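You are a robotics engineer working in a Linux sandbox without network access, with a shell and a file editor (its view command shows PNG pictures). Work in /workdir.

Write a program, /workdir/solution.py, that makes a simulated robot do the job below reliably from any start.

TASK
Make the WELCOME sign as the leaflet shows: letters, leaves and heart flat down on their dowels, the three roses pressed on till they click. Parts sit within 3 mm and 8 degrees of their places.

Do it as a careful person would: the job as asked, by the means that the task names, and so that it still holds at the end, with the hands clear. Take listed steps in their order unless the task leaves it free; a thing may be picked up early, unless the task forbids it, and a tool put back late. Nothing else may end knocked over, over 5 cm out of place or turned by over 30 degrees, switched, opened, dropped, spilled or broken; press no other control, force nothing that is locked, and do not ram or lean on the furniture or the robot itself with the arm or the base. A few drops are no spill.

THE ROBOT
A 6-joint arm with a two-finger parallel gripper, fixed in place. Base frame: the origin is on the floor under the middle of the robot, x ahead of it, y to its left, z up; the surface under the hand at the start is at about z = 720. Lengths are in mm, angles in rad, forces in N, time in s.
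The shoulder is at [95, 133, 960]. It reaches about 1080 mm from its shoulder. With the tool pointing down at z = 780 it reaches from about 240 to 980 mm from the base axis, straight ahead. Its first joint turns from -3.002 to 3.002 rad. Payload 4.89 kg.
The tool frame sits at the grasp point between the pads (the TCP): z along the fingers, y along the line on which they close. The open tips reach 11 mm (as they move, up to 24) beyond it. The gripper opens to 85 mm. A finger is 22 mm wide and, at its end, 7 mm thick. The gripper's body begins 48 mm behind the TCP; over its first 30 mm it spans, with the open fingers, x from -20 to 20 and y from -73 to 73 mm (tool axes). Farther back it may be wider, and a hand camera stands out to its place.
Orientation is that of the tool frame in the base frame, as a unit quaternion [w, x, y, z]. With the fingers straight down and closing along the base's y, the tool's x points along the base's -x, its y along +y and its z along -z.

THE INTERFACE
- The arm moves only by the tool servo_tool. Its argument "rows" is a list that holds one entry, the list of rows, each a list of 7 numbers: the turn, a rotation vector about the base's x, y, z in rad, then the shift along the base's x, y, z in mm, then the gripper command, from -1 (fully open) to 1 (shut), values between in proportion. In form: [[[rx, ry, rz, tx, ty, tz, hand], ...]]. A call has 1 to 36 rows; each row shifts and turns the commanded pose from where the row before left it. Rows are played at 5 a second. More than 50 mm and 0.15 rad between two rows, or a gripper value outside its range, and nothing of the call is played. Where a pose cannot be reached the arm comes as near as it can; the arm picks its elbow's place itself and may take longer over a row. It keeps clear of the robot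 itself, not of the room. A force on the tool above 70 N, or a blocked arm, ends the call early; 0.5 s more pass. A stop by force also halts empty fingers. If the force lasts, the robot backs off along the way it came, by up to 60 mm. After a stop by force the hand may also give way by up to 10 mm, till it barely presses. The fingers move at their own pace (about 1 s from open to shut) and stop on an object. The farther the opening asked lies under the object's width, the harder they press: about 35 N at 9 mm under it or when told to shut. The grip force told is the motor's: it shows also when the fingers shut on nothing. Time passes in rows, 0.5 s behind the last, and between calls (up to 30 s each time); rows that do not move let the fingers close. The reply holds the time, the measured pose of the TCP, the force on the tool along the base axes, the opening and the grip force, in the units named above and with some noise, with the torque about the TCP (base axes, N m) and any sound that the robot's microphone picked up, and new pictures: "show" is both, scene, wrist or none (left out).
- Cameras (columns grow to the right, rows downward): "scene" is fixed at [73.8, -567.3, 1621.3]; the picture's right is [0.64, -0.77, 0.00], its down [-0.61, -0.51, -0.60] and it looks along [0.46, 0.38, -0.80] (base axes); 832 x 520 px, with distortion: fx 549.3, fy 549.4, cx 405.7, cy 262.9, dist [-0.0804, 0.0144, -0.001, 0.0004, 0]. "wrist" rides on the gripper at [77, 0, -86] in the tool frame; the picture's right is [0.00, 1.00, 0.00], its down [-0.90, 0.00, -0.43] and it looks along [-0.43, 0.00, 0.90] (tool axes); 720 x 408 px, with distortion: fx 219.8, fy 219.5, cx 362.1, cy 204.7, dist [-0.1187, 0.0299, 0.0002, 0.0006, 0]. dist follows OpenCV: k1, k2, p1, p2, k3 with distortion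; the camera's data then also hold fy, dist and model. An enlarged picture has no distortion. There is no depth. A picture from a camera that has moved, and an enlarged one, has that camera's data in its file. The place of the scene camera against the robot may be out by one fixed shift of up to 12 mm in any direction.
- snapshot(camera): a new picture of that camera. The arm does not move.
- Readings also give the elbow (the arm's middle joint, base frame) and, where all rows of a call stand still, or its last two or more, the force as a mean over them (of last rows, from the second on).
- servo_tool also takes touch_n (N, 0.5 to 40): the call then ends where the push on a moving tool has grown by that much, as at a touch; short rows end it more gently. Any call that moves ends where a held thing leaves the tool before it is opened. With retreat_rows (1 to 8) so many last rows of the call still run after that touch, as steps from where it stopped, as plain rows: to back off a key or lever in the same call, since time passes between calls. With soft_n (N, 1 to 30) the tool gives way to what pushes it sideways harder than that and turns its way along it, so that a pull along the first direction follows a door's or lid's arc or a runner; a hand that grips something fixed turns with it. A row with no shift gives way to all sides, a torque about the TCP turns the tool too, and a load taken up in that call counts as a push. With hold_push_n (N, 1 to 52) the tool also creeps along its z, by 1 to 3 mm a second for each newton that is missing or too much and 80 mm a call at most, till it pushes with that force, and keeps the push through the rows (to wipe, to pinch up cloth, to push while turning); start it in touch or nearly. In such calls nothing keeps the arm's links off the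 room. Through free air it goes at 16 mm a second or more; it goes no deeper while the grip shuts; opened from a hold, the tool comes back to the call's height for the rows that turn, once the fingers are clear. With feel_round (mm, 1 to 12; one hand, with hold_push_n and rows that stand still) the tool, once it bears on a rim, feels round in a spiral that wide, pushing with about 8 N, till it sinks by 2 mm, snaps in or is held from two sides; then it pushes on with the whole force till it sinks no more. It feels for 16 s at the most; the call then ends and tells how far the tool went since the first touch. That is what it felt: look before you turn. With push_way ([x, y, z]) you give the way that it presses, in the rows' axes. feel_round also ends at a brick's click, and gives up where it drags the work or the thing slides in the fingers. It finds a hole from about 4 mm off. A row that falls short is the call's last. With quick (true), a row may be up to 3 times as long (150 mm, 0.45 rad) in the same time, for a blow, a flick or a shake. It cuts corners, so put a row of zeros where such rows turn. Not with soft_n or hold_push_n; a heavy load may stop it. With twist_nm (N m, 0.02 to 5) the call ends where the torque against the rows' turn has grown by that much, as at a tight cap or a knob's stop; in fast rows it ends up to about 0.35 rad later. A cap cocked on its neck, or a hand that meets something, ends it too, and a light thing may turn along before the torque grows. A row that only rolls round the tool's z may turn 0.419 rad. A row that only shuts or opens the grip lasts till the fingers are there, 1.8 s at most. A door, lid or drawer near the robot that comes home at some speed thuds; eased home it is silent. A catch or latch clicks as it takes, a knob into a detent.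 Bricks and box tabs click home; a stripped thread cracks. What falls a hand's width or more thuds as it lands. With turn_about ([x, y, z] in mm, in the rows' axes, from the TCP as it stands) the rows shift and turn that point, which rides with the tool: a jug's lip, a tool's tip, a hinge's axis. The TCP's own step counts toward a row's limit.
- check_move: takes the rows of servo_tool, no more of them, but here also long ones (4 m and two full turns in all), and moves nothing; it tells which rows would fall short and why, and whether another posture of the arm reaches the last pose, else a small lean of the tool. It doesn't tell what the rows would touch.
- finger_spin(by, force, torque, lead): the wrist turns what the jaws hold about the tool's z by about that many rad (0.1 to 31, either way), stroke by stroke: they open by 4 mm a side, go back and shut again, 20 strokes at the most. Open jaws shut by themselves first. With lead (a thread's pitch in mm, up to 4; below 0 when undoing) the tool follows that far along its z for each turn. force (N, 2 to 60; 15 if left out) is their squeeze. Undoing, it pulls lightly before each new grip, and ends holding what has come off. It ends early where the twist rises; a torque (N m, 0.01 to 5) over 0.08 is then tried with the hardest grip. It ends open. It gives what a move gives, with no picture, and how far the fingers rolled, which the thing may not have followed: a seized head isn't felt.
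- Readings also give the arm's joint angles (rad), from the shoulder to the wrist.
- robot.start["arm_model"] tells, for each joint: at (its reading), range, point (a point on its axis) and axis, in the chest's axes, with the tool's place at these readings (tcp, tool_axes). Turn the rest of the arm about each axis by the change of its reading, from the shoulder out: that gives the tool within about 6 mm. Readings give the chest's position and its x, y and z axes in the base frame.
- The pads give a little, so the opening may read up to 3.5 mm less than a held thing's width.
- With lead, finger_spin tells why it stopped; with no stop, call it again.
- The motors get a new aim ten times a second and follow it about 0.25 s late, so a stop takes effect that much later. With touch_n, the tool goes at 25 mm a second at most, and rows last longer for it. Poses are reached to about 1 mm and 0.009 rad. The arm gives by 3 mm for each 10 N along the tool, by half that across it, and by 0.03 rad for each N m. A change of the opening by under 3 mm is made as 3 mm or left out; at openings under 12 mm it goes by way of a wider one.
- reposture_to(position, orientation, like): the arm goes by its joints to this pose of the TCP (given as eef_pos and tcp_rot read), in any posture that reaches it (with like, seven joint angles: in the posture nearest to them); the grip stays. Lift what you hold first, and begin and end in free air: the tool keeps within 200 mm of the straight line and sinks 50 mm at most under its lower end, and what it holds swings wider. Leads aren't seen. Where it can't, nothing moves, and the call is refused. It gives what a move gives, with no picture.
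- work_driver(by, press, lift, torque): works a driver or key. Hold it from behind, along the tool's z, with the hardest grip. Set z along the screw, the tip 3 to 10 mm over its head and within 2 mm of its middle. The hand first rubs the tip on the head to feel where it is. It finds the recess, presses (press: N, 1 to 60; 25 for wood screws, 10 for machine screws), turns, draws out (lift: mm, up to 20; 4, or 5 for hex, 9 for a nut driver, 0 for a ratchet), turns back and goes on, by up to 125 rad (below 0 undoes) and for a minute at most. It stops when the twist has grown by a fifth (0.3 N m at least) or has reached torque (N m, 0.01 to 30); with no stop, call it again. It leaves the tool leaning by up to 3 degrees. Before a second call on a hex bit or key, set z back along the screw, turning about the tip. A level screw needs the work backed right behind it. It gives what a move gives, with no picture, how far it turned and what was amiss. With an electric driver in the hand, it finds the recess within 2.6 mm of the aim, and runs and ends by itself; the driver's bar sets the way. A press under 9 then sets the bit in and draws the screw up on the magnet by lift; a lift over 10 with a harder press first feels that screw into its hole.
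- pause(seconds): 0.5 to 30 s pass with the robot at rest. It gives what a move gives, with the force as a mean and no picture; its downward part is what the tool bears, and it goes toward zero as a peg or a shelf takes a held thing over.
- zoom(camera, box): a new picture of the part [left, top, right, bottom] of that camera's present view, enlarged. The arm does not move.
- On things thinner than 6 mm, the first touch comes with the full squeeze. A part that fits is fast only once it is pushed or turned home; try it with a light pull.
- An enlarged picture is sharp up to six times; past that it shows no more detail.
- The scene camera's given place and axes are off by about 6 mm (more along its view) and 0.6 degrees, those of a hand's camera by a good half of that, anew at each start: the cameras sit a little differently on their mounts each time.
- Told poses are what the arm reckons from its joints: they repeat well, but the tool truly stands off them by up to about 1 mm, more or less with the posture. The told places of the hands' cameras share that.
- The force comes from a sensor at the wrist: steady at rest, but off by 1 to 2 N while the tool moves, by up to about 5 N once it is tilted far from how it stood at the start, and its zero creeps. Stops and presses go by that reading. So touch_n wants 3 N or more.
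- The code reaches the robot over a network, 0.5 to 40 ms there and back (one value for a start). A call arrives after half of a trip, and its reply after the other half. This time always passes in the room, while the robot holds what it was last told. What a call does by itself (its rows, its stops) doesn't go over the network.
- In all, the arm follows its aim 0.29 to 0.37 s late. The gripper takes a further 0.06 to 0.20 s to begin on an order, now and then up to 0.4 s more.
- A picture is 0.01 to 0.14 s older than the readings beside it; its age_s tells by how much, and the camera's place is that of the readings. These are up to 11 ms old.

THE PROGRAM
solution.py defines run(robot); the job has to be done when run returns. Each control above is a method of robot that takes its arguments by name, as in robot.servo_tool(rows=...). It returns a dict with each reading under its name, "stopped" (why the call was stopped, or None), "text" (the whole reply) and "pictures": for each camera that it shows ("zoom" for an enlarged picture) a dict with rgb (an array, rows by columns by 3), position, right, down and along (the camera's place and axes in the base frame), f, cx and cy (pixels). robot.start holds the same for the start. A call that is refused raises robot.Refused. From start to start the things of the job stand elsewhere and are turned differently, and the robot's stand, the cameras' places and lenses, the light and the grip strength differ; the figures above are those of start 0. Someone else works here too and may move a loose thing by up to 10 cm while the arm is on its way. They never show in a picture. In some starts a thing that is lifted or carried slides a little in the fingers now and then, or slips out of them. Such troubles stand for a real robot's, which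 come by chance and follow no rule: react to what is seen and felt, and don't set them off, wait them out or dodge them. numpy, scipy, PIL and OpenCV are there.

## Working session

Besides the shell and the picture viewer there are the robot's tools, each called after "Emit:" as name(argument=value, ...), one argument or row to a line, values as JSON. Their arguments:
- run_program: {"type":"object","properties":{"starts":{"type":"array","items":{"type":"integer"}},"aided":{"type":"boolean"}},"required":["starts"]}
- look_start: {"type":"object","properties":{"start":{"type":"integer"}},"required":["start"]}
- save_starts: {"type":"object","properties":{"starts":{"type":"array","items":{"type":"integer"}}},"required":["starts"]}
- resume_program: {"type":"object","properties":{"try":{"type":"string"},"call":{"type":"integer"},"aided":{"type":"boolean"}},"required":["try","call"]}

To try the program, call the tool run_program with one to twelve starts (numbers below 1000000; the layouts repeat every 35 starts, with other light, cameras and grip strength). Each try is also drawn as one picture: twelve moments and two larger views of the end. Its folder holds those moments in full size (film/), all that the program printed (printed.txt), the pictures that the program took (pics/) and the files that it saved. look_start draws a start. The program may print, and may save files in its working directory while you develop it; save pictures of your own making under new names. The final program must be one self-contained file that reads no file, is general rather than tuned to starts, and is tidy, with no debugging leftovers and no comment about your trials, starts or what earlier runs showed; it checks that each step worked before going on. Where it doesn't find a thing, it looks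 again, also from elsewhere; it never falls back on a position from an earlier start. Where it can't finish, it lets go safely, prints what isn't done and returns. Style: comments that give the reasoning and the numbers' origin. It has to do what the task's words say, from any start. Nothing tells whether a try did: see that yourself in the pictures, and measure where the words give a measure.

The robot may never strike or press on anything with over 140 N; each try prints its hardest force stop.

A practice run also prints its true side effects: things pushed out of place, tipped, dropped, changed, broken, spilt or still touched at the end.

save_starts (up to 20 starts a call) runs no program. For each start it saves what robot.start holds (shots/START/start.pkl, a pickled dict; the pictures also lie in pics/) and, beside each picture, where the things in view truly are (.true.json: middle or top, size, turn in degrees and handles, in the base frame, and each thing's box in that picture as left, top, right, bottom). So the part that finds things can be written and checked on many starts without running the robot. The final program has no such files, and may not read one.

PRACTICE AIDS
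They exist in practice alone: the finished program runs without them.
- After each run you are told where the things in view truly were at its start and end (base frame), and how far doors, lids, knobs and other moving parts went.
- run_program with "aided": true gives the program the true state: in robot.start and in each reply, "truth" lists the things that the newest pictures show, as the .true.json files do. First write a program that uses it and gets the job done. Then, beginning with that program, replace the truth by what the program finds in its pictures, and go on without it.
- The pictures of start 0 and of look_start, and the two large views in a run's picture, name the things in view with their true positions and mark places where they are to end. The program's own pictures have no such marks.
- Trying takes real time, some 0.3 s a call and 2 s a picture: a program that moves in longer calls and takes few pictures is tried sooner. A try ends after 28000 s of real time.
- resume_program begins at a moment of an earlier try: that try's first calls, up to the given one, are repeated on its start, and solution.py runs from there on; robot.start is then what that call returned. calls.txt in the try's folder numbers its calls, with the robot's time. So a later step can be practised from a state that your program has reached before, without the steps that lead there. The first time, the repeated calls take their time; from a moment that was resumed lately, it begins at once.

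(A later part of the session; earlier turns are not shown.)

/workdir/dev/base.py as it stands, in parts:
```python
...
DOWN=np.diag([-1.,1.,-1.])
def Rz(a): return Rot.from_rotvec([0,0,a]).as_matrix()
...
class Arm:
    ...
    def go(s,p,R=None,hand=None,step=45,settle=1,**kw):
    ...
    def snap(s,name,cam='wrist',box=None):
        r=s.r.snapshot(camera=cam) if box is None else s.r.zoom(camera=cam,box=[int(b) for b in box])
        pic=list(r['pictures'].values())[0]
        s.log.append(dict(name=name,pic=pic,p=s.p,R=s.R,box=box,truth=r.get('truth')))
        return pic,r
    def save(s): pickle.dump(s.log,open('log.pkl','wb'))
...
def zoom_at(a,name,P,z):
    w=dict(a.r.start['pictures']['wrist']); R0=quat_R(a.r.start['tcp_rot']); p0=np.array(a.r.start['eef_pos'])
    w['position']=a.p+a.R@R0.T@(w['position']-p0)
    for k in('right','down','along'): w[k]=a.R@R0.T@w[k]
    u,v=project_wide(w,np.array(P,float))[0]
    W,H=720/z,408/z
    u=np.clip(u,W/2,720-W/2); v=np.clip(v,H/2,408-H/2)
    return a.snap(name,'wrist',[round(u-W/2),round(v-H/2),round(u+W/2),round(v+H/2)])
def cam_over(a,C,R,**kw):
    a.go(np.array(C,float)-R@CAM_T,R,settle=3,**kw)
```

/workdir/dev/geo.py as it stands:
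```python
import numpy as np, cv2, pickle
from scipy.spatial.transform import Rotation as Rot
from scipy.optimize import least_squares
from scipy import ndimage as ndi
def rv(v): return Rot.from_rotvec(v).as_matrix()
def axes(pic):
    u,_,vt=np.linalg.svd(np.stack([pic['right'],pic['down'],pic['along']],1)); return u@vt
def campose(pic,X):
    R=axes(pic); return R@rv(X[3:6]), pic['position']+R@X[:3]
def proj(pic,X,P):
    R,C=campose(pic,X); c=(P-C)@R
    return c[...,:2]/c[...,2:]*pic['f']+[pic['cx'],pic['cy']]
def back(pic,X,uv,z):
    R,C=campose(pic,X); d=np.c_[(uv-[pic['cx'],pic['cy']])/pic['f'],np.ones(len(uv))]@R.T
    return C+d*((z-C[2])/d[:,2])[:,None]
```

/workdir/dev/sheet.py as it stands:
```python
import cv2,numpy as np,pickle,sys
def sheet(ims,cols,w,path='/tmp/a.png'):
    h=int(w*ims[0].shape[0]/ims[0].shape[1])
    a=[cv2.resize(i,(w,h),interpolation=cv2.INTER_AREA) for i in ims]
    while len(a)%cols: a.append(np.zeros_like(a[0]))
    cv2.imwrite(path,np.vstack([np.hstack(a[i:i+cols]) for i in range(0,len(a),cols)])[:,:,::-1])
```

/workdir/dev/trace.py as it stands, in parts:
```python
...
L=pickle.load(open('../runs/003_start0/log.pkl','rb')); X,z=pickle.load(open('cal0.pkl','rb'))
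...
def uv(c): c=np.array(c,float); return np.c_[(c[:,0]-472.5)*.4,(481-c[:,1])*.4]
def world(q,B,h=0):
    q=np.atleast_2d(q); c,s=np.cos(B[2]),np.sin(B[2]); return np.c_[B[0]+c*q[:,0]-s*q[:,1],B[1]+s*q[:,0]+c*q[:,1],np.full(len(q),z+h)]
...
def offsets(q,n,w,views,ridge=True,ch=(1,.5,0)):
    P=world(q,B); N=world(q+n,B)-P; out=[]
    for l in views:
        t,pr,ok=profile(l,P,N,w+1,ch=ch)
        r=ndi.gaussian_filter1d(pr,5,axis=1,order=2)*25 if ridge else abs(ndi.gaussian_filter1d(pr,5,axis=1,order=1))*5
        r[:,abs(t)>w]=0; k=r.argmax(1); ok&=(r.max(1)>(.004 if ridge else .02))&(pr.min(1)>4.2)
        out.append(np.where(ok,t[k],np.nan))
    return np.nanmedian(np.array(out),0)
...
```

View /tmp/a.png

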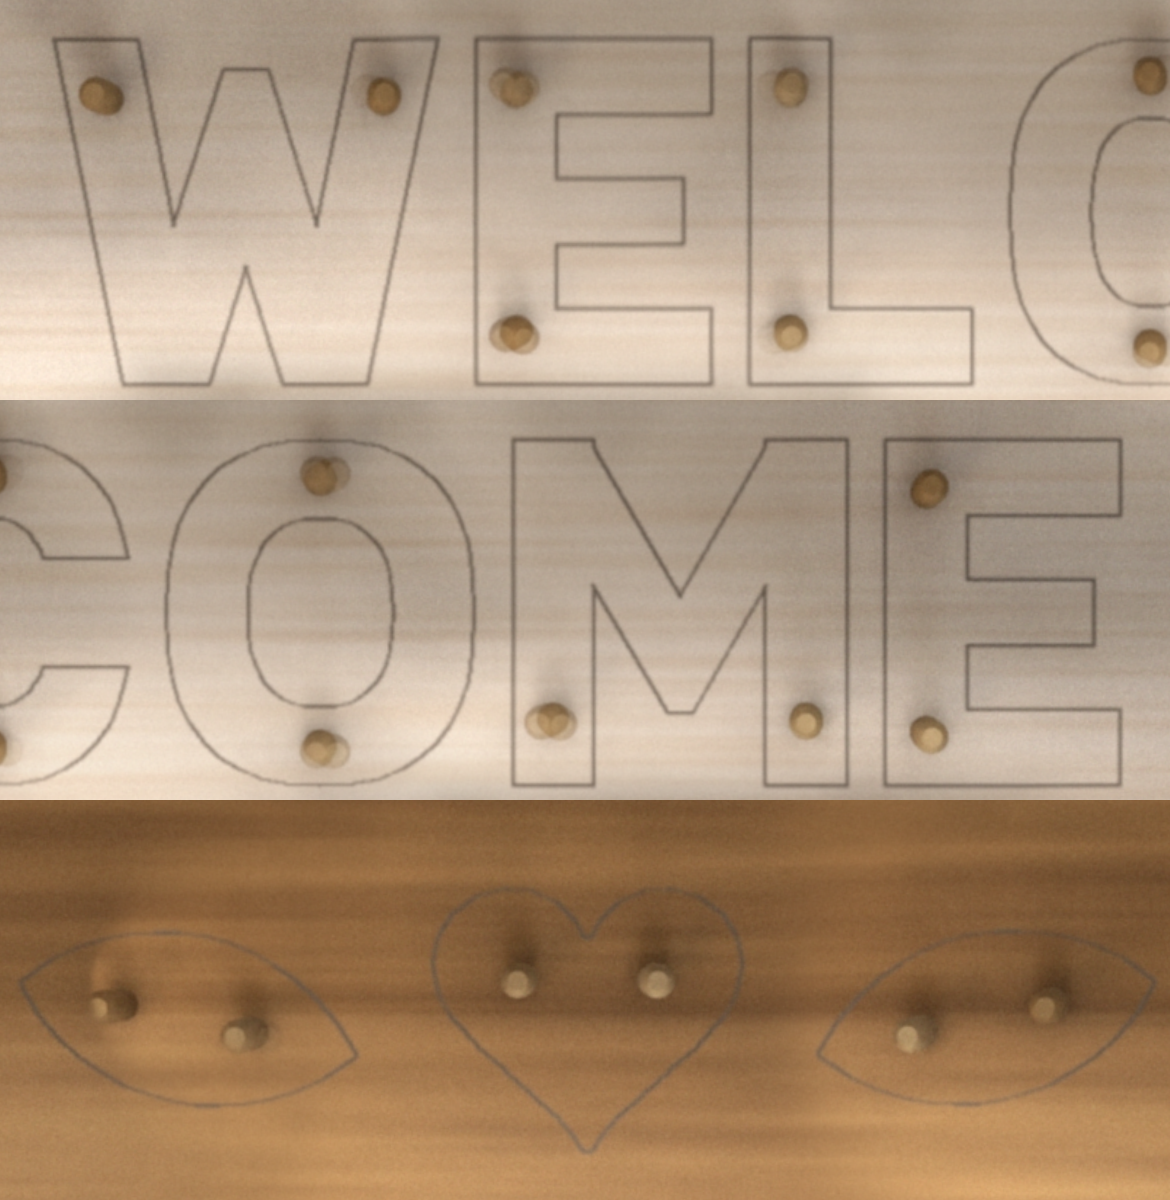

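```bash
cd /workdir/dev; cat > trace2.py <<'EOF'
from trace import *
import trace
from scipy.interpolate import CubicSpline
B=trace.B; B[:]=pickle.load(open('B0.pkl','rb'))
u=np.linspace(-160,160,100)
for v in (46,-46):
    o=offsets(np.c_[u,u*0+v],np.c_[u*0,u*0+1],3,L[:10],False,(0,0,1)); ok=np.isfinite(o); k=np.polyfit(u[ok],o[ok],1); print('band',v,k)
def r1(c): c=np.array(c,float); return np.c_[-175+.15*c[:,0],135-.15*(c[:,1]+690)]
def r2(c): return r1(np.array(c)+[1160,-400])
def r3(c): return r1(np.array(c)+[580,-800+1430-690])
def m0(c): return uv(c)+[0.13,-2.15]
poly={'W':r1([(54,39),(124,384),(209,384),(246,266),(284,384),(368,384),(439,38),(354,39),(317,226),(269,69),(224,69),(174,226),(138,39)]),
'E':r1([(476,38),(476,384),(712,384),(712,308),(556,308),(556,244),(684,244),(684,178),(556,178),(556,114),(712,114),(712,38)]),
'L':r1([(750,38),(750,384),(973,384),(973,308),(831,308),(831,38)]),
'M':r2([(513,439),(513,785),(594,785),(594,585),(667,713),(694,713),(766,585),(766,785),(848,785),(848,439),(766,439),(680,597),(595,439)]),
'E2':r2([(885,439),(885,786),(1121,786),(1121,709),(967,709),(967,645),(1095,645),(1095,579),(967,579),(967,515),(1121,515),(1121,439)])}
out={}
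for k,p in poly.items():
    for it in range(2):
        lines=[]
        for a,b in zip(p,np.roll(p,-1,0)):
            Ln=np.linalg.norm(b-a); t=np.linspace(1.2,Ln-1.2,max(4,int(Ln)))/Ln; d=(b-a)/Ln; n=np.array([d[1],-d[0]]); q=a+t[:,None]*(b-a)
            o=offsets(q,q*0+n,.7,tiles); ok=np.isfinite(o)
            s=least_squares(lambda v:(v[0]+v[1]*(t-.5)*(Ln>8)-o)[ok],[0,0],loss='cauchy',f_scale=.05).x
            lines.append((a+n*(s[0]-.5*s[1]),b+n*(s[0]+.5*s[1])))
        new=[]
        for (a,b),(c,d) in zip([lines[-1]]+lines[:-1],lines):
            s=np.linalg.solve(np.c_[b-a,c-d],c-a); new.append(a+s[0]*(b-a))
        p=np.array(new)
    out[k]=p; c=(p.min(0)+p.max(0))/2; print(k,c.round(2),np.ptp(p,axis=0).round(2),(p-c).round(2).tolist())
def curve(ctrl,closed=False,ch=(1,.5,0),sm=3):
    q=np.array(ctrl)
    for w in (1.5,.8,.5):
        if closed: q=np.vstack([q,q[:1]])
        s=np.r_[0,np.cumsum(np.linalg.norm(np.diff(q,axis=0),axis=1))]; cs=CubicSpline(s,q,bc_type='periodic' if closed else 'not-a-knot')
        t=np.linspace(0,s[-1],int(s[-1]/.4),endpoint=not closed); q=cs(t); d=cs(t,1); d/=np.linalg.norm(d,axis=1)[:,None]; n=np.c_[d[:,1],-d[:,0]]
        o=offsets(q,n,w,tiles,ch=ch); ok=np.isfinite(o)
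        if not closed: ok[:3]=ok[-3:]=False
        o=np.interp(t,t[ok],o[ok]); o=ndi.median_filter(o,5,mode='wrap' if closed else 'nearest'); q=q+n*o[:,None]
        from scipy.signal import savgol_filter
        q=savgol_filter(q,17,2,axis=0,mode='wrap' if closed else 'interp')
    return q
out['Oo']=curve(r2([(320,439),(215,476),(166,612),(215,749),(320,785),(425,749),(475,612),(425,476)]),True)
out['Oi']=curve(r2([(320,518),(272,537),(248,612),(272,688),(320,707),(370,688),(394,612),(370,537)]),True)
out['Co']=curve(np.vstack([r2([(129,558),(85,476),(0,439)]),r1([(1058,74),(1010,211),(1058,349)]),r2([(0,785),(85,749),(129,667)])]))
out['Ci']=curve(np.vstack([r2([(43,667),(25,695),(-10,707)]),r1([(1110,288),(1091,211),(1110,136)]),r2([(-10,518),(25,530),(43,558)])]))
out['Hl']=curve(r3([(588,939),(560,905),(515,888),(460,908),(432,963),(455,1022),(520,1083),(565,1125),(588,1153)]),ch=(1,0,0))
out['Hr']=curve(r3([(588,1153),(611,1125),(656,1083),(721,1022),(744,963),(716,908),(661,888),(616,905),(588,939)]),ch=(1,0,0))
tips=[m0([(134,284),(252,228)]),m0([(693,228),(812,284)]),m0([(137,640),(233,727)]),m0([(260,744),(387,771)]),m0([(559,771),(686,744)]),m0([(711,728),(809,640)])]
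for i,(a,b) in enumerate(tips):
    c=(a+b)/2; d=(b-a)/np.linalg.norm(b-a); n=np.array([-d[1],d[0]]); t=np.linspace(-1,1,7)[:,None]
    out[f'l{i}']=np.vstack([curve(c+26*t*d+sg*12.5*(1-t*t)*n,ch=(1,0,0)) for sg in(1,-1)]); out[f'l{i}pose']=np.r_[c,np.arctan2(d[1],d[0])]
pickle.dump(out,open('traced.pkl','wb'))
M=cv2.imread('mosaic.png')
for k,p in out.items():
    if 'pose' in k: continue
    cv2.polylines(M,[np.int32(np.c_[(p[:,0]+175)/.15,(135-p[:,1])/.15]*16)],k in poly,(0,0,255),1,cv2.LINE_AA,4)
cv2.imwrite('/tmp/a.png',cv2.resize(M,None,fx=.7,fy=.7,interpolation=cv2.INTER_AREA))
for k in('Oo','Oi','Co','Ci','Hl','Hr'): p=out[k]; print(k,p.min(0).round(2),p.max(0).round(2),p[0].round(2),p[-1].round(2))
EOF
python3 trace2.py
```

```text
band 46 [-0.0003763 -0.0525   ]
band -46 [-3.86370668e-04 -6.54250000e-01]
W [-138.19   -0.17] [57.6  51.91] [[-28.8, 25.82], [-18.37, -25.93], [-5.45, -25.95], [0.07, -8.42], [5.65, -25.88], [18.25, -25.88], [28.8, 25.95], [16.21, 25.95], [10.62, -1.58], [3.45, 21.34], [-3.38, 21.34], [-10.84, -1.76], [-16.16, 25.78]]
E [-85.98  -0.18] [35.44 51.95] [[-17.72, 25.97], [-17.63, -25.88], [17.7, -25.97], [17.72, -14.59], [-5.52, -14.49], [-5.52, -4.91], [13.49, -4.99], [13.5, 4.87], [-5.6, 4.96], [-5.62, 14.58], [17.68, 14.47], [17.7, 25.85]]
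L [-45.9   -0.25] [33.41 51.81] [[-16.7, 25.91], [-16.71, -25.9], [16.71, -25.91], [16.66, -14.52], [-4.6, -14.54], [-4.6, 25.89]]
M [100.96  -0.32] [50.2  51.87] [[-25.09, 25.93], [-25.1, -25.93], [-12.95, -25.92], [-12.95, 3.75], [-1.81, -15.08], [1.97, -15.08], [12.73, 3.68], [12.69, -25.93], [25.03, -25.93], [25.1, 25.88], [13.39, 25.88], [-0.02, 2.49], [-13.68, 25.92]]
E2 [149.32  -0.34] [35.37 51.93] [[-17.6, 25.92], [-17.68, -25.91], [17.64, -25.96], [17.68, -14.6], [-5.28, -14.57], [-5.27, -4.91], [13.69, -4.91], [13.71, 4.95], [-5.27, 4.98], [-5.27, 14.6], [17.68, 14.57], [17.68, 25.96]]
Oo [ 23.85 -26.15] [69.95 25.5 ] [47.   25.49] [47.4  25.49]
Oi [ 36.2  -14.42] [57.84 13.76] [47.   13.76] [47.4  13.76]
Co [-23.59 -26.12] [18.18 25.56] [18.18  7.79] [18.13 -8.53]
Ci [-11.45 -14.38] [ 5.49 13.85] [ 5.44 -8.48] [5.49 7.74]
Hl [ -23.04 -132.79] [ -0.27 -92.81] [  -0.37 -100.64] [  -0.27 -132.79]
Hr [   0.46 -132.7 ] [ 23.16 -92.8 ] [   0.56 -132.7 ] [   0.46 -100.52]
```

View /tmp/a.png

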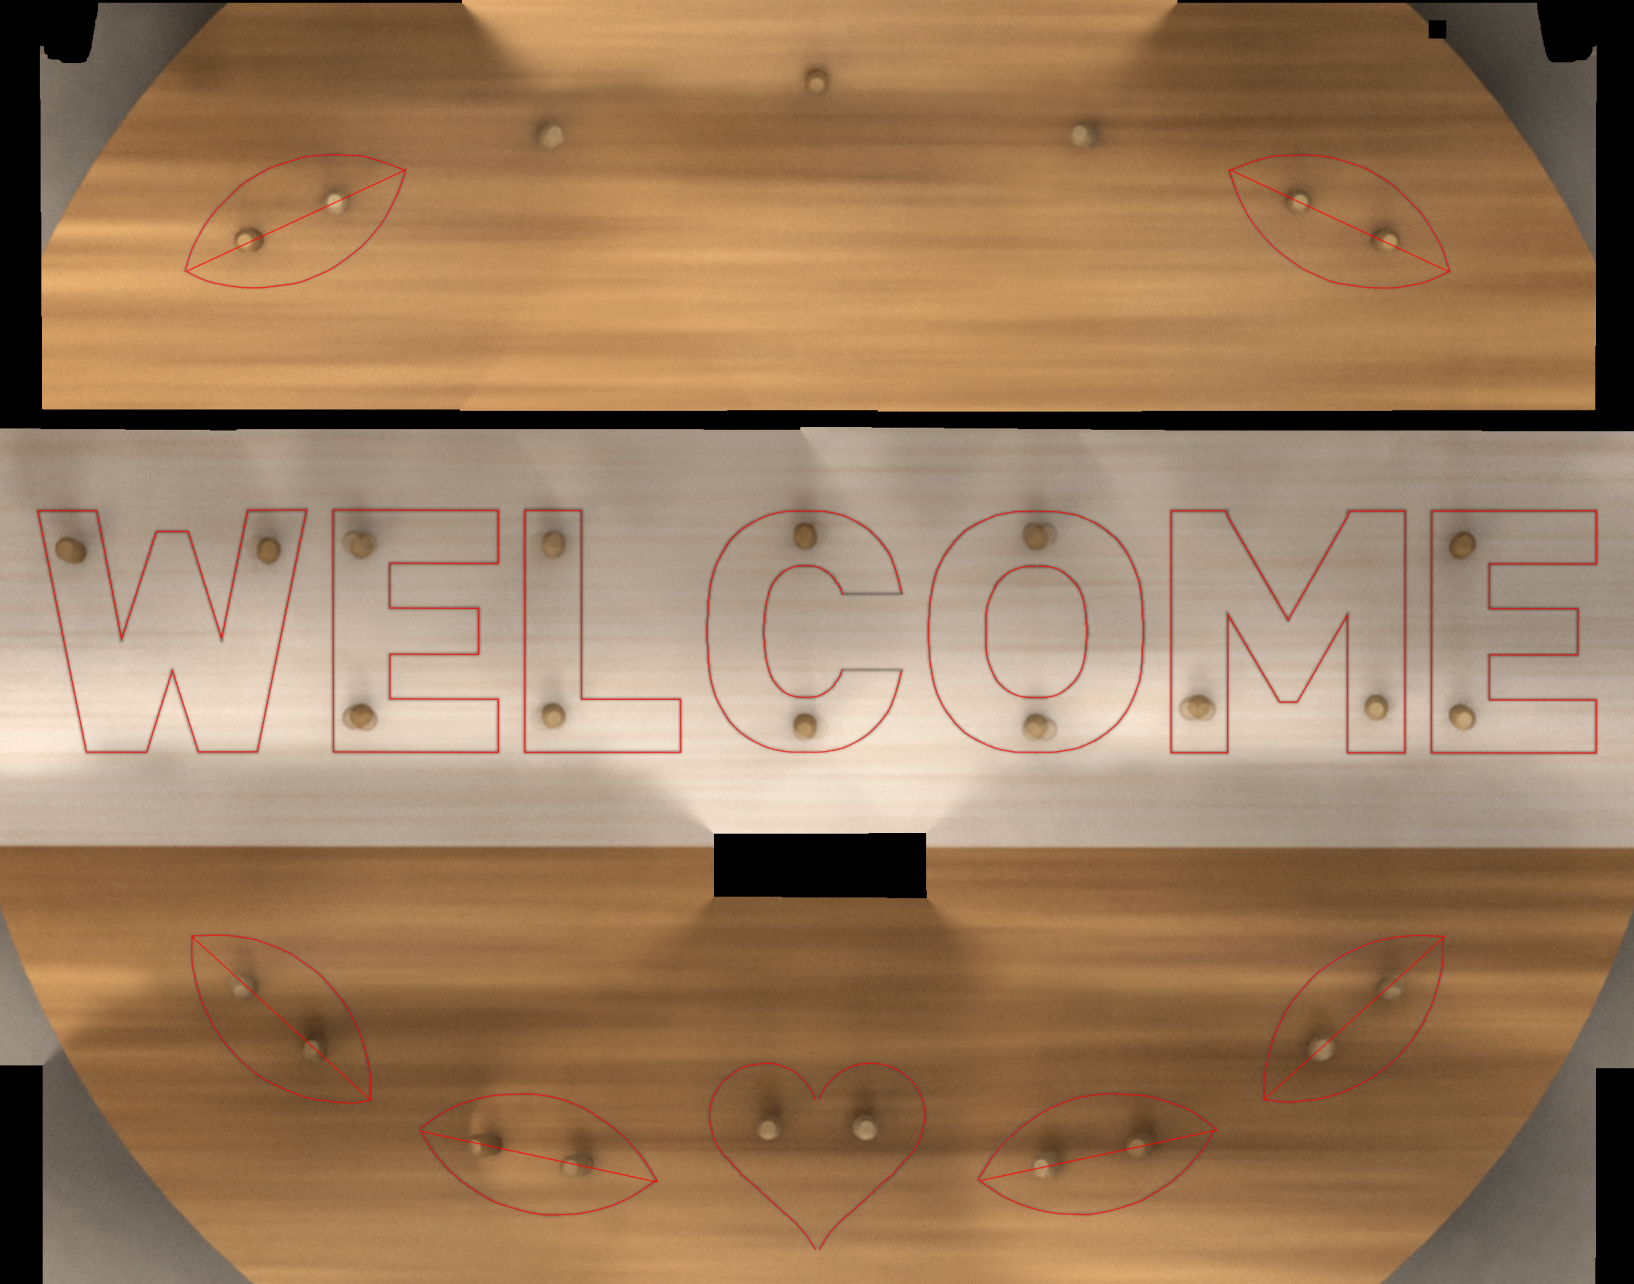

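```bash
cd /workdir/dev; cat > trace3.py <<'EOF'
from trace import *
import trace
B=trace.B; B[:]=pickle.load(open('B0.pkl','rb')); T=pickle.load(open('traced.pkl','rb'))
def m(c): c=np.array(c,float)/.7; return np.c_[-175+.15*c[:,0],135-.15*c[:,1]]
D=m([(71,550),(268,550),(361,544),(361,716),(553,544),(553,716),(805,535),(805,727),(1036,535),(1036,727),(1198,708),(1376,708),(1462,545),(1462,717),
 (249,239),(335,201),(1299,201),(1386,240),(245,987),(315,1049),(486,1142),(578,1164),(1046,1165),(1139,1145),(1321,1048),(1390,987),(768,1128),(865,1128),(551,135),(817,81),(1084,135)])
g=np.mgrid[-5:5:.1,-5:5:.1]
def patch(l,d,h):
    P=world(np.c_[d[0]+g[1].ravel(),d[1]-g[0].ravel()],B,h).reshape(100,100,3); p=proj(l['pic'],X,P).astype(np.float32)
    if p.min()<2 or p[...,0].max()>717 or p[...,1].max()>408: return None
    o=cv2.remap(l['pic']['rgb'].astype(np.float32),p[...,0],p[...,1],cv2.INTER_CUBIC)
    return o/o.mean()*120 if o.sum(-1).min()>100 else None
ims=[];out=[]
for d in D:
    best=None
    for h in np.arange(8,15.1,.5):
        ps=[p for p in(patch(l,d,h) for l in L[:26]) if p is not None]; a=np.mean(ps,0); y=cv2.GaussianBlur(a.sum(-1),(0,0),1.5)
        for r in (1.3,1.5,1.7):
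            k=np.mgrid[-30:31,-30:31]*.1; k=np.hypot(*k); K=-(k-r)*np.exp(-(k-r)**2/.08); K=K/k.clip(.3); K-=K.mean()
            s=cv2.filter2D(y,-1,K)[35:66,35:66]; i,j=np.unravel_index(s.argmax(),s.shape)
            if best is None or s.max()>best[0]: best=(s.max(),h,r,d+[(j-15)*.1,-(i-15)*.1],a)
    print(np.round(best[3],2),best[1:3],round(best[0])); ims.append(best[4]); out.append(np.r_[best[3],best[1]])
ims.append(ims[0]*0); cv2.imwrite('/tmp/a.png',np.vstack([np.hstack(ims[i:i+8]) for i in range(0,32,8)]).clip(0,255).astype(np.uint8)[:,:,::-1])
T['D']=np.array(out)
for i in range(6):
    p=T[f'l{i}']
    def f(v):
        c,s=np.cos(v[2]),np.sin(v[2]); q=(p-v[:2])@[[c,-s],[s,c]]; return abs(q[:,1])-v[4]*(1-abs(q[:,0]/v[3])**2)**v[5]
    def f(v):
        c,s=np.cos(v[2]),np.sin(v[2]); q=(p-v[:2])@[[c,-s],[s,c]]; t=q[:,0]/26; return abs(q[:,1])-(v[3]+v[4]*t**2+v[5]*t**4+v[6]*t+v[7]*t**3)
    s=least_squares(f,np.r_[T[f'l{i}pose'],12.5,-12.5,0,0,0],loss='cauchy',f_scale=.1); print(s.x[:2].round(2),np.degrees(s.x[2]).round(2),s.x[3:].round(2),np.median(abs(s.fun)).round(3))
pickle.dump(T,open('traced.pkl','wb'))
EOF
python3 trace3.py
```

```text
[-161.29   15.64] (np.float64(10.0), 1.3) 263
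[-117.47   16.84] (np.float64(8.0), 1.3) 244
[-97.54  17.83] (np.float64(8.0), 1.3) 393
[-97.54 -18.23] (np.float64(8.0), 1.3) 288
[-56.5   17.73] (np.float64(8.5), 1.3) 385
[-56.5  -18.23] (np.float64(8.5), 1.3) 438
[-2.5  19.76] (np.float64(8.0), 1.3) 310
[ -2.5  -20.29] (np.float64(8.0), 1.3) 457
[47.   19.76] (np.float64(8.0), 1.3) 334
[ 46.9  -20.29] (np.float64(8.5), 1.3) 576
[ 81.91 -16.21] (np.float64(8.5), 1.3) 551
[120.06 -16.21] (np.float64(8.5), 1.3) 549
[139.79  19.71] (np.float64(9.5), 1.3) 215
[138.09 -18.24] (np.float64(8.0), 1.3) 399
[-120.94   83.59] (np.float64(9.5), 1.3) 751
[-102.71   91.73] (np.float64(9.5), 1.5) 1002
[102.96  91.63] (np.float64(9.5), 1.5) 989
[121.5   83.77] (np.float64(8.5), 1.3) 718
[-122.4  -76.6] (np.float64(9.0), 1.5) 1487
[-107.4   -89.89] (np.float64(9.0), 1.3) 1227
[ -69.66 -110.11] (np.float64(8.5), 1.3) 1055
[ -50.14 -114.33] (np.float64(9.0), 1.5) 1223
[  50.34 -114.14] (np.float64(9.0), 1.3) 1308
[  69.87 -110.06] (np.float64(9.0), 1.3) 1086
[107.67 -89.97] (np.float64(9.0), 1.5) 1422
[122.56 -76.6 ] (np.float64(9.0), 1.5) 1105
[  -9.93 -106.31] (np.float64(9.0), 1.5) 1282
[  10.06 -106.31] (np.float64(9.0), 1.5) 1359
[-57.83 105.67] (np.float64(9.5), 1.5) 1096
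[  0.17 117.94] (np.float64(8.5), 1.3) 678
[ 57.99 105.67] (np.float64(9.0), 1.5) 1118
[-110.24   88.39] 24.46 [ 12.49 -10.14  -2.4   -1.26  -0.8 ] 0.052
[111.14  88.  ] -24.6 [12.51 -9.98 -2.55  0.63  0.48] 0.058
[-115.8  -82.3] -42.75 [12.42 -9.98 -2.42  1.06  0.51] 0.044
[ -60.49 -112.16] -12.37 [12.52 -9.97 -2.53  0.45  0.32] 0.055
[  61.03 -111.98] 12.35 [12.48 -9.92 -2.48 -0.88 -0.29] 0.044
[114.87 -83.35] 42.43 [ 12.39 -10.06  -2.3    0.14   0.08] 0.037
```

View /tmp/a.png

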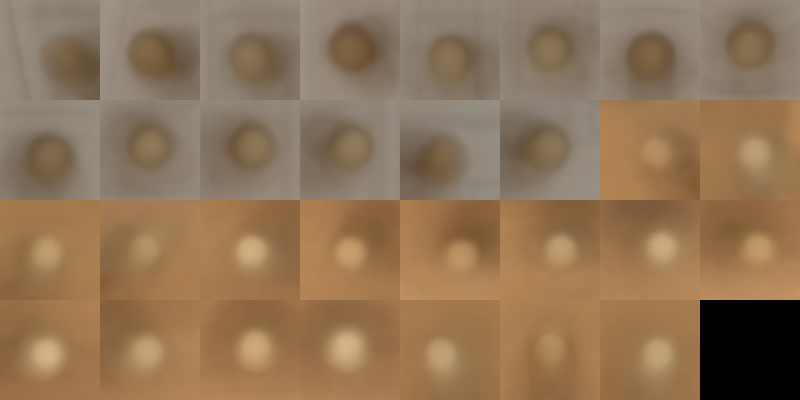

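```bash
cd /workdir; cat dev/base.py > solution.py; cat >> solution.py <<'EOF'
def run(robot):
    a=Arm(robot)
    tr=robot.start['truth']
    B=np.array(tr[0]['centre']); B[2]=740
    for c in ([600,300,1050],[700,250,1050],[600,-100,1050],[600,-420,1050]):
        a.go(c,DOWN,settle=3); a.snap('survey')
    P={t['name']+str(i):t['centre'] for i,t in enumerate(tr) if i in (1,2,3,4,5,6,7,9,12,14,15)}
    P['small1']=[433,-518,732]; P['small2']=[785,-390,735]
    for n,c in P.items():
        c=np.array(c,float)
        for off,yaw in (([0,0,190],0),([-75,0,140],0),([0,90,140],-1.57)):
            cam_over(a,c+off,Rz(yaw)@DOWN); zoom_at(a,n,c,4 if off[2]<150 else 5)
        a.go(a.p+[0,0,60],settle=0)
    # fingertip reach against the opening, on a bare patch of table
    a.go([520,-680,860],DOWN)
    for hand in (-1,-0.6,-0.25,0.0,0.4,0.75,1):
        a.go([520,-680,760],DOWN,hand=hand,settle=8)
        w=a.last['gripper_width']
        a.snap('fingers%.2f'%hand); a.snap('fingersz%.2f'%hand,'wrist',[240,200,480,336])
        r=robot.servo_tool(rows=[[[0,0,0,0,0,-1.5,hand]]*30],touch_n=4); a.last=r
        print(hand,w,r['eef_pos'],r['wrist_force'],r['stopped'],r['clock'])
        if hand==1: print(r['text'])
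        r=robot.servo_tool(rows=[[[0,0,0,0,0,0,hand]]*4]); a.last=r
        print('   still',r['eef_pos'],r['wrist_force'])
        r=robot.servo_tool(rows=[[[0,0,0,0,0,-1,hand]]*2+[[0,0,0,0,0,0,hand]]*3]); a.last=r
        print('   -2',r['eef_pos'],r['wrist_force'])
        r=robot.servo_tool(rows=[[[0,0,0,0,0,0,hand]]*4]); a.last=r
        print('   still',r['eef_pos'],r['wrist_force'])
        r=robot.servo_tool(rows=[[[0,0,0,0,0,10,hand]]+[[0,0,0,0,0,0,hand]]*4]); a.last=r
        print('   +10',r['eef_pos'],r['wrist_force'])
    print(r['text'])
    a.go([520,-680,860],DOWN)
    print(robot.check_move(rows=[[[0,0,0,450,300,-110,1]]]))
    print(robot.check_move(rows=[[[0,0,0,400,260,-110,1]]]))
    print(robot.check_move(rows=[[[0,0,3.1,0,0,0,1]]]))
    a.save()
EOF
```

```text
(no output)
```

Emit:
run_program(
  starts=[0],
  aided=true,
)

```text
start 0: the program ran to its end; ended at 237 s after 160 calls; force stops 0; side effects: none; picture: runs/004_start0/film.png
truly, at the start (base frame, mm): round sign board middle [640.0, -65.0, 735.0], turned -90.0 degrees; wooden letter w middle [607.0, 196.0, 736.0], turned -93.0 degrees; wooden letter e middle [759.0, 260.0, 732.0], turned -176.0 degrees; wooden letter l middle [435.0, 240.0, 731.0], turned 69.0 degrees; wooden letter c middle [691.0, 324.0, 736.0], turned 8.0 degrees; wooden letter o middle [599.0, 355.0, 736.0], turned -68.0 degrees; wooden letter m middle [490.0, 389.0, 733.0], turned 112.0 degrees; wooden letter e middle [697.0, 200.0, 736.0], turned -84.0 degrees; wooden leaf middle [800.0, -319.0, 726.0], turned 95.0 degrees; wooden leaf middle [628.0, -487.0, 735.0], turned -77.0 degrees; wooden leaf middle [725.0, -542.0, 726.0], turned -170.0 degrees; wooden leaf middle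 [668.0, -310.0, 735.0], turned 149.0 degrees; wooden leaf middle [446.0, -380.0, 731.0], turned -171.0 degrees; wooden leaf middle [589.0, -573.0, 726.0], turned -146.0 degrees; wooden heart middle [574.0, 284.0, 735.0], turned 9.0 degrees; large rose middle [605.0, -390.0, 742.0], turned 0.0 degrees
truly, at the end (base frame, mm): round sign board middle [640.0, -65.0, 735.0], turned -90.0 degrees; wooden letter e middle [759.0, 260.0, 732.0], turned -176.0 degrees; wooden letter c middle [691.0, 324.0, 736.0], turned 8.0 degrees; wooden letter o middle [599.0, 355.0, 736.0], turned -68.0 degrees; wooden letter m middle [490.0, 389.0, 733.0], turned 112.0 degrees; wooden letter e middle [697.0, 200.0, 736.0], turned -84.0 degrees; wooden leaf middle [800.0, -319.0, 726.0], turned 95.0 degrees; wooden leaf middle [628.0, -487.0, 735.0], turned -77.0 degrees; wooden leaf middle [668.0, -310.0, 735.0], turned 149.0 degrees; wooden leaf middle [446.0, -380.0, 731.0], turned -171.0 degrees; wooden leaf middle [589.0, -573.0, 726.0], turned -146.0 degrees; large rose middle [605.0, -390.0, 742.0], turned 0.0 degrees; small rose middle [433.0, -518.0, 732.0], turned -133.0 degrees; small rose middle [762.0, -392.0, 736.0], turned -36.0 degrees; flower board middle [605.0, -390.0, 724.0], turned -90.0 degrees
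 last pose)', 'would fall short': 'row 1 (row 1: joint 6 at its end (1 is at the shoulder); short by 1.0 mm and 1.169 rad; another posture of the arm reaches the last pose)', 'truth': [{'name': 'round sign board', 'centre': [640.0, -65.0, 735.0], 'size': [370.0, 368.0, 30.0], 'yaw': -90.0, 'tilt': 0, 'foot_top_z': [720.0, 750.0]}, {'name': 'wooden letter w', 'centre': [607.0, 196.0, 736.0], 'size': [57.0, 52.0, 14.0], 'yaw': -93.0, 'tilt': 0, 'foot_top_z': [729.0, 743.0]}, {'name': 'wooden letter e', 'centre': [759.0, 260.0, 732.0], 'size': [35.0, 52.0, 14.0], 'yaw': -176.0, 'tilt': 18, 'foot_top_z': [720.0, 744.0]}, {'name': 'wooden letter l', 'centre': [435.0, 240.0, 731.0], 'size': [33.0, 52.0, 14.0], 'yaw': 69.0, 'tilt': 16, 'foot_top_z': [720.0, 743.0]}, {'name': 'wooden letter c', 'centre': [691.0, 324.0, 736.0], 'size': [41.0, 51.0, 14.0], 'yaw': 8.0, 'tilt': 0, 'foot_top_z': [729.0, 743.0]}, {'name': 'wooden letter o', 'centre': [599.0, 355.0, 736.0], 'size': [46.0, 52.0, 14.0], 'yaw': -68.0, 'tilt': 0, 'foot_top_z': [729.0, 743.0]}, {'name': 'wooden letter m', 'centre': [490.0, 389.0, 733.0], 'size': [50.0, 52.0, 14.0], 'yaw': 112.0, 'tilt': 11, 'foot_top_z': [720.0, 746.0]}, {'name': 'wooden letter e', 'centre': [697.0, 200.0, 736.0], 'size': [35.0, 52.0, 14.0], 'yaw': -84.0, 'tilt': 0, 'foot_top_z': [729.0, 743.0]}, {'name': 'wooden leaf', 'centre': [800.0, -319.0, 726.0], 'size': [52.0, 25.0, 12.0], 'yaw': 95.0, 'tilt': 0, 'foot_top_z': [720.0, 732.0]}, {'name': 'wooden leaf', 'centre': [628.0, -487.0, 735.0], 'size': [52.0, 25.0, 12.0], 'yaw': -77.0, 'tilt': 0, 'foot_top_z': [729.0, 741.0]}, {'name': 'wooden leaf', 'centre': [725.0, -542.0, 726.0], 'size': [52.0, 25.0, 12.0], 'yaw': -170.0, 'tilt': 0, 'foot_top_z': [720.0, 732.0]}, {'name': 'wooden leaf', 'centre':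 [668.0, -310.0, 735.0], 'size': [52.0, 25.0, 12.0], 'yaw': 149.0, 'tilt': 0, 'foot_top_z': [729.0, 741.0]}, {'name': 'wooden leaf', 'centre': [446.0, -380.0, 731.0], 'size': [52.0, 25.0, 12.0], 'yaw': -171.0, 'tilt': 12, 'foot_top_z': [720.0, 743.0]}, {'name': 'wooden leaf', 'centre': [589.0, -573.0, 726.0], 'size': [52.0, 25.0, 12.0], 'yaw': -146.0, 'tilt': 0, 'foot_top_z': [720.0, 732.0]}, {'name': 'wooden heart', 'centre': [574.0, 284.0, 735.0], 'size': [46.0, 40.0, 12.0], 'yaw': 9.0, 'tilt': 0, 'foot_top_z': [729.0, 741.0]}, {'name': 'large rose', 'centre': [605.0, -390.0, 742.0], 'size': [48.0, 47.0, 27.0], 'yaw': 0.0, 'tilt': 0, 'foot_top_z': [729.0, 756.0]}], 'pictures': {}}
```

```bash
cd /workdir; cut -c1-420 runs/004_start0/printed.txt; cd dev; python3 -c "
from sheet import *
L=pickle.load(open('../runs/004_start0/log.pkl','rb'))
print([l['name'] for l in L])
def crop(i): return i[:,130:590]
sheet([crop(L[i]['pic']['rgb']) for i in (4,5,7,8,11,12,14,17,20,26,29,30,32,35,37,38,39,41,42,40)],5,330)
"
```

```text
-1 85.3 [520.4, -679.8, 730.8] [0.6, 0.2, 0.6] stopped in row 23: the force on the tool changed by as much as was asked; the commanded pose now lies on the row's line, as far along as the tool got 156.3
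   still [520.4, -679.8, 730.8] [0.2, 0.6, 0.2]
   -2 [520.4, -679.9, 730.7] [0.0, 1.4, 3.9]
   still [520.4, -679.9, 730.7] [0.0, 1.3, 4.1]
   +10 [520.4, -679.6, 738.9] [0.8, 0.0, -0.6]
-0.6 68.5 [519.7, -680.6, 736.7] [1.3, 0.0, -0.1] stopped in row 19: the force on the tool changed by as much as was asked; the commanded pose now lies on the row's line, as far along as the tool got 169.1
   still [519.6, -680.6, 736.7] [1.2, 0.3, -0.3]
   -2 [519.9, -680.6, 736.6] [0.9, 0.6, 3.1]
   still [519.9, -680.6, 736.6] [0.9, 0.8, 3.3]
   +10 [519.5, -680.2, 744.8] [0.8, 0.6, -1.0]
-0.25 53.1 [520.4, -679.8, 740.2] [0.4, 0.2, -0.2] stopped in row 16: the force on the tool changed by as much as was asked; the commanded pose now lies on the row's line, as far along as the tool got 181.5
   still [520.5, -679.9, 740.2] [0.4, 0.0, -0.5]
   -2 [520.5, -679.9, 740.1] [-0.1, 0.9, 2.9]
   still [520.5, -679.9, 740.1] [-0.1, 1.1, 3.0]
   +10 [520.4, -679.7, 748.6] [0.4, 0.4, -1.1]
0.0 42.4 [519.7, -680.3, 742.4] [0.4, 0.4, 0.0] stopped in row 15: the force on the tool changed by as much as was asked; the commanded pose now lies on the row's line, as far along as the tool got 193.6
   still [519.7, -680.3, 742.4] [0.2, -0.1, -0.3]
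   -2 [519.7, -680.4, 742.3] [-0.1, 1.3, 3.3]
   still [519.7, -680.4, 742.3] [-0.1, 1.3, 3.3]
   +10 [519.6, -680.4, 749.9] [0.9, -0.3, -0.9]
0.4 25.2 [520.4, -679.9, 744.0] [0.6, -0.4, -0.1] stopped in row 13: the force on the tool changed by as much as was asked; the commanded pose now lies on the row's line, as far along as the tool got 205.4
   still [520.4, -679.9, 744.0] [0.6, -0.3, -0.4]
   -2 [520.4, -680.0, 743.9] [0.2, 0.3, 3.0]
   still [520.4, -680.0, 743.9] [0.2, 0.4, 3.3]
   +10 [520.4, -679.6, 752.2] [0.0, -0.1, -1.4]
0.75 10.5 [520.1, -680.2, 744.4] [1.2, 0.5, 0.4] stopped in row 13: the force on the tool changed by as much as was asked; the commanded pose now lies on the row's line, as far along as the tool got 217.1
   still [520.1, -680.2, 744.4] [1.0, 0.4, 0.1]
   -2 [520.1, -680.3, 744.3] [0.5, 1.4, 3.8]
   still [520.1, -680.3, 744.3] [0.5, 1.3, 3.8]
   +10 [520.3, -680.1, 752.6] [0.3, -0.3, -1.1]
1 0.0 [520.0, -680.0, 744.1] [0.8, 0.5, -0.3] stopped in row 14: the force on the tool changed by as much as was asked; the commanded pose now lies on the row's line, as far along as the tool got 229.0
clock: 229.0
eef_pos: [520.0, -680.0, 744.1]
tcp_rot: [-0.001, -0.002, 1.0, 0.001]
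wrist_force: [0.8, 0.5, -0.3]
moment: [-0.11, 0.12, 0.03]
gripper_width: 0.0
grasp_force: 24.7
joint angles: [-1.14, 1.042, 0.0, 1.03, 2.07, 1.571, -1.143]
elbow: [220.1, -330.1, 1175.0]
joints allow a turn about the tool's z of: [4.189, -1.92]
chest position: [0.0, 0.0, 960.1]
chest axes: [[1.0, 0.0, 0.0], [0.0, 1.0, 0.0], [0.0, 0.0, 1.0]]
stopped in row 14: the force on the tool changed by as much as was asked; the commanded pose now lies on the row's line, as far along as the tool got
   still [520.0, -680.0, 744.1] [0.8, 0.7, -0.4]
   -2 [520.0, -680.0, 744.0] [0.3, 1.7, 3.4]
   still [520.0, -680.0, 744.0] [0.1, 1.8, 3.4]
   +10 [520.1, -679.9, 752.0] [0.6, 0.0, -0.7]
clock: 235.1
eef_pos: [520.1, -679.9, 752.0]
tcp_rot: [-0.001, -0.002, 1.0, 0.001]
wrist_force: [0.6, 0.0, -0.7]
mean force: [0.72, 0.3, -0.73]
moment: [-0.01, 0.09, 0.0]
gripper_width: 0.0
grasp_force: 25.1
joint angles: [-1.14, 1.031, 0.0, 1.03, 2.058, 1.571, -1.143]
elbow: [219.0, -328.1, 1178.0]
joints allow a turn about the tool's z of: [4.189, -1.92]
chest position: [0.0, 0.0, 960.1]
chest axes: [[1.0, 0.0, 0.0], [0.0, 1.0, 0.0], [0.0, 0.0, 1.0]]
{'stopped': None, 'text': 'would fall short: row 1 (row 1: joint 3 at its end (1 is at the shoulder); short by 116.0 mm and 0.0 rad; no clear posture reaches the last pose from here)', 'would fall short': 'row 1 (row 1: joint 3 at its end (1 is at the shoulder); short by 116.0 mm and 0.0 rad; no clear posture reaches the last pose from here)', 'truth': [{'name': 'round sign board', 'centre': [640.0, -65.0, 735.0], 's
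{'stopped': None, 'text': 'would fall short: row 1 (row 1: joint 3 at its end (1 is at the shoulder); short by 60.0 mm and 0.0 rad; no clear posture reaches the last pose from here; it does with the tool turned by [0.0, -0.524, 0.0] rad about the base axes)', 'would fall short': 'row 1 (row 1: joint 3 at its end (1 is at the shoulder); short by 60.0 mm and 0.0 rad; no clear posture reaches the last pose from here; it
{'stopped': None, 'text': 'would fall short: row 1 (row 1: joint 6 at its end (1 is at the shoulder); short by 1.0 mm and 1.169 rad; another posture of the arm reaches the last pose)', 'would fall short': 'row 1 (row 1: joint 6 at its end (1 is at the shoulder); short by 1.0 mm and 1.169 rad; another posture of the arm reaches the last pose)', 'truth': [{'name': 'round sign board', 'centre': [640.0, -65.0, 735.0], 's
['survey', 'survey', 'survey', 'survey', 'wooden letter w1', 'wooden letter w1', 'wooden letter w1', 'wooden letter e2', 'wooden letter e2', 'wooden letter e2', 'wooden letter l3', 'wooden letter l3', 'wooden letter l3', 'wooden letter c4', 'wooden letter c4', 'wooden letter c4', 'wooden letter o5', 'wooden letter o5', 'wooden letter o5', 'wooden letter m6', 'wooden letter m6', 'wooden letter m6', 'wooden letter e7', 'wooden letter e7', 'wooden letter e7', 'wooden leaf9', 'wooden leaf9', 'wooden leaf9', 'wooden leaf12', 'wooden leaf12', 'wooden leaf12', 'wooden heart14', 'wooden heart14', 'wooden heart14', 'large rose15', 'large rose15', 'large rose15', 'small1', 'small1', 'small1', 'small2', 'small2', 'small2', 'fingers-1.00', 'fingersz-1.00', 'fingers-0.60', 'fingersz-0.60', 'fingers-0.25', 'fingersz-0.25', 'fingers0.00', 'fingersz0.00', 'fingers0.40', 'fingersz0.40', 'fingers0.75', 'fingersz0.75', 'fingers1.00', 'fingersz1.00']
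```

View /tmp/a.png

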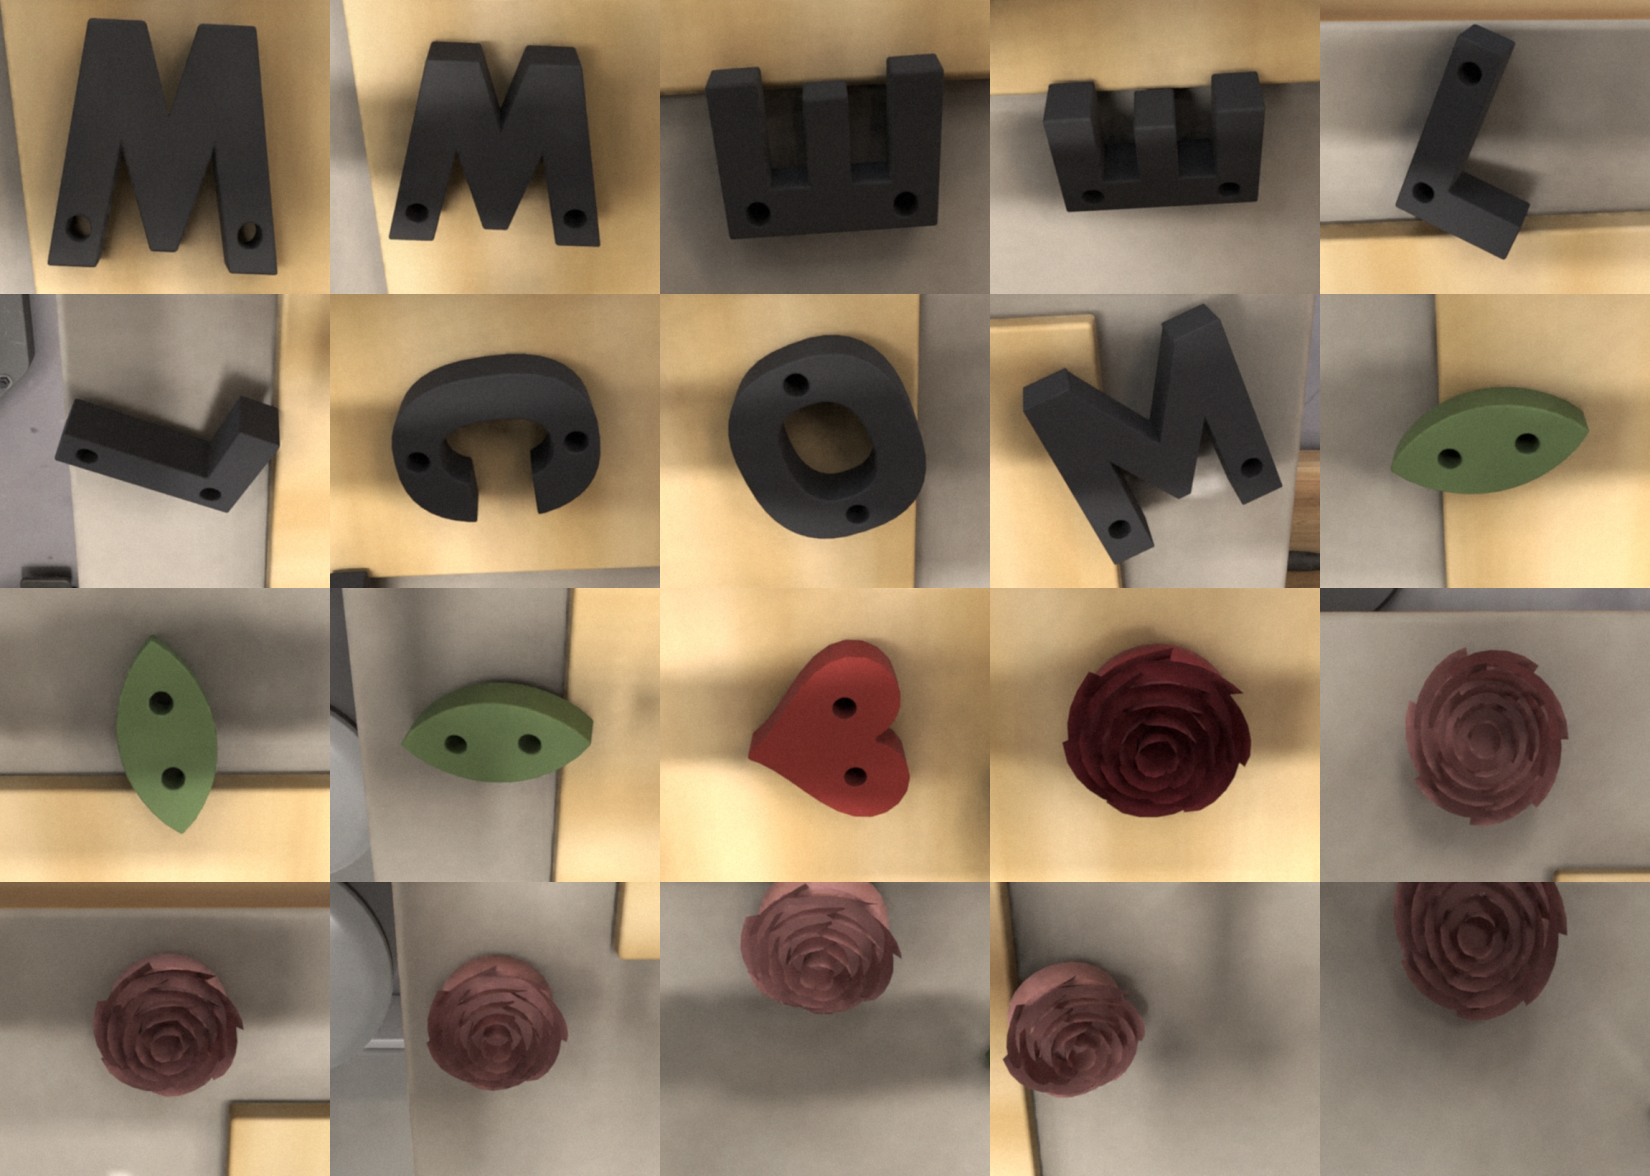

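```bash
cd /workdir/dev
python3 -c "
from sheet import *
L=pickle.load(open('../runs/004_start0/log.pkl','rb'))
sheet([L[i]['pic']['rgb'] for i in (0,1,2,3,47,48,51,52)],2,720)
seen={}
for l in L:
    for t in l['truth'] or []: seen[t['name']]=t
for t in seen.values(): print(t)
"
```

```text
{'name': 'round sign board', 'centre': [640.0, -65.0, 735.0], 'size': [370.0, 368.0, 30.0], 'yaw': -90.0, 'tilt': 0, 'foot_top_z': [720.0, 750.0]}
{'name': 'wooden letter w', 'centre': [607.0, 196.0, 736.0], 'size': [57.0, 52.0, 14.0], 'yaw': -93.0, 'tilt': 0, 'foot_top_z': [729.0, 743.0]}
{'name': 'wooden letter e', 'centre': [697.0, 200.0, 736.0], 'size': [35.0, 52.0, 14.0], 'yaw': -84.0, 'tilt': 0, 'foot_top_z': [729.0, 743.0]}
{'name': 'wooden letter l', 'centre': [435.0, 240.0, 731.0], 'size': [33.0, 52.0, 14.0], 'yaw': 69.0, 'tilt': 16, 'foot_top_z': [720.0, 743.0]}
{'name': 'wooden letter c', 'centre': [691.0, 324.0, 736.0], 'size': [41.0, 51.0, 14.0], 'yaw': 8.0, 'tilt': 0, 'foot_top_z': [729.0, 743.0]}
{'name': 'wooden letter o', 'centre': [599.0, 355.0, 736.0], 'size': [46.0, 52.0, 14.0], 'yaw': -68.0, 'tilt': 0, 'foot_top_z': [729.0, 743.0]}
{'name': 'wooden letter m', 'centre': [490.0, 389.0, 733.0], 'size': [50.0, 52.0, 14.0], 'yaw': 112.0, 'tilt': 11, 'foot_top_z': [720.0, 746.0]}
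{'name': 'wooden leaf', 'centre': [589.0, -573.0, 726.0], 'size': [52.0, 25.0, 12.0], 'yaw': -146.0, 'tilt': 0, 'foot_top_z': [720.0, 732.0]}
{'name': 'wooden heart', 'centre': [574.0, 284.0, 735.0], 'size': [46.0, 40.0, 12.0], 'yaw': 9.0, 'tilt': 0, 'foot_top_z': [729.0, 741.0]}
{'name': 'large rose', 'centre': [605.0, -390.0, 742.0], 'size': [48.0, 47.0, 27.0], 'yaw': 0.0, 'tilt': 0, 'foot_top_z': [729.0, 756.0]}
```

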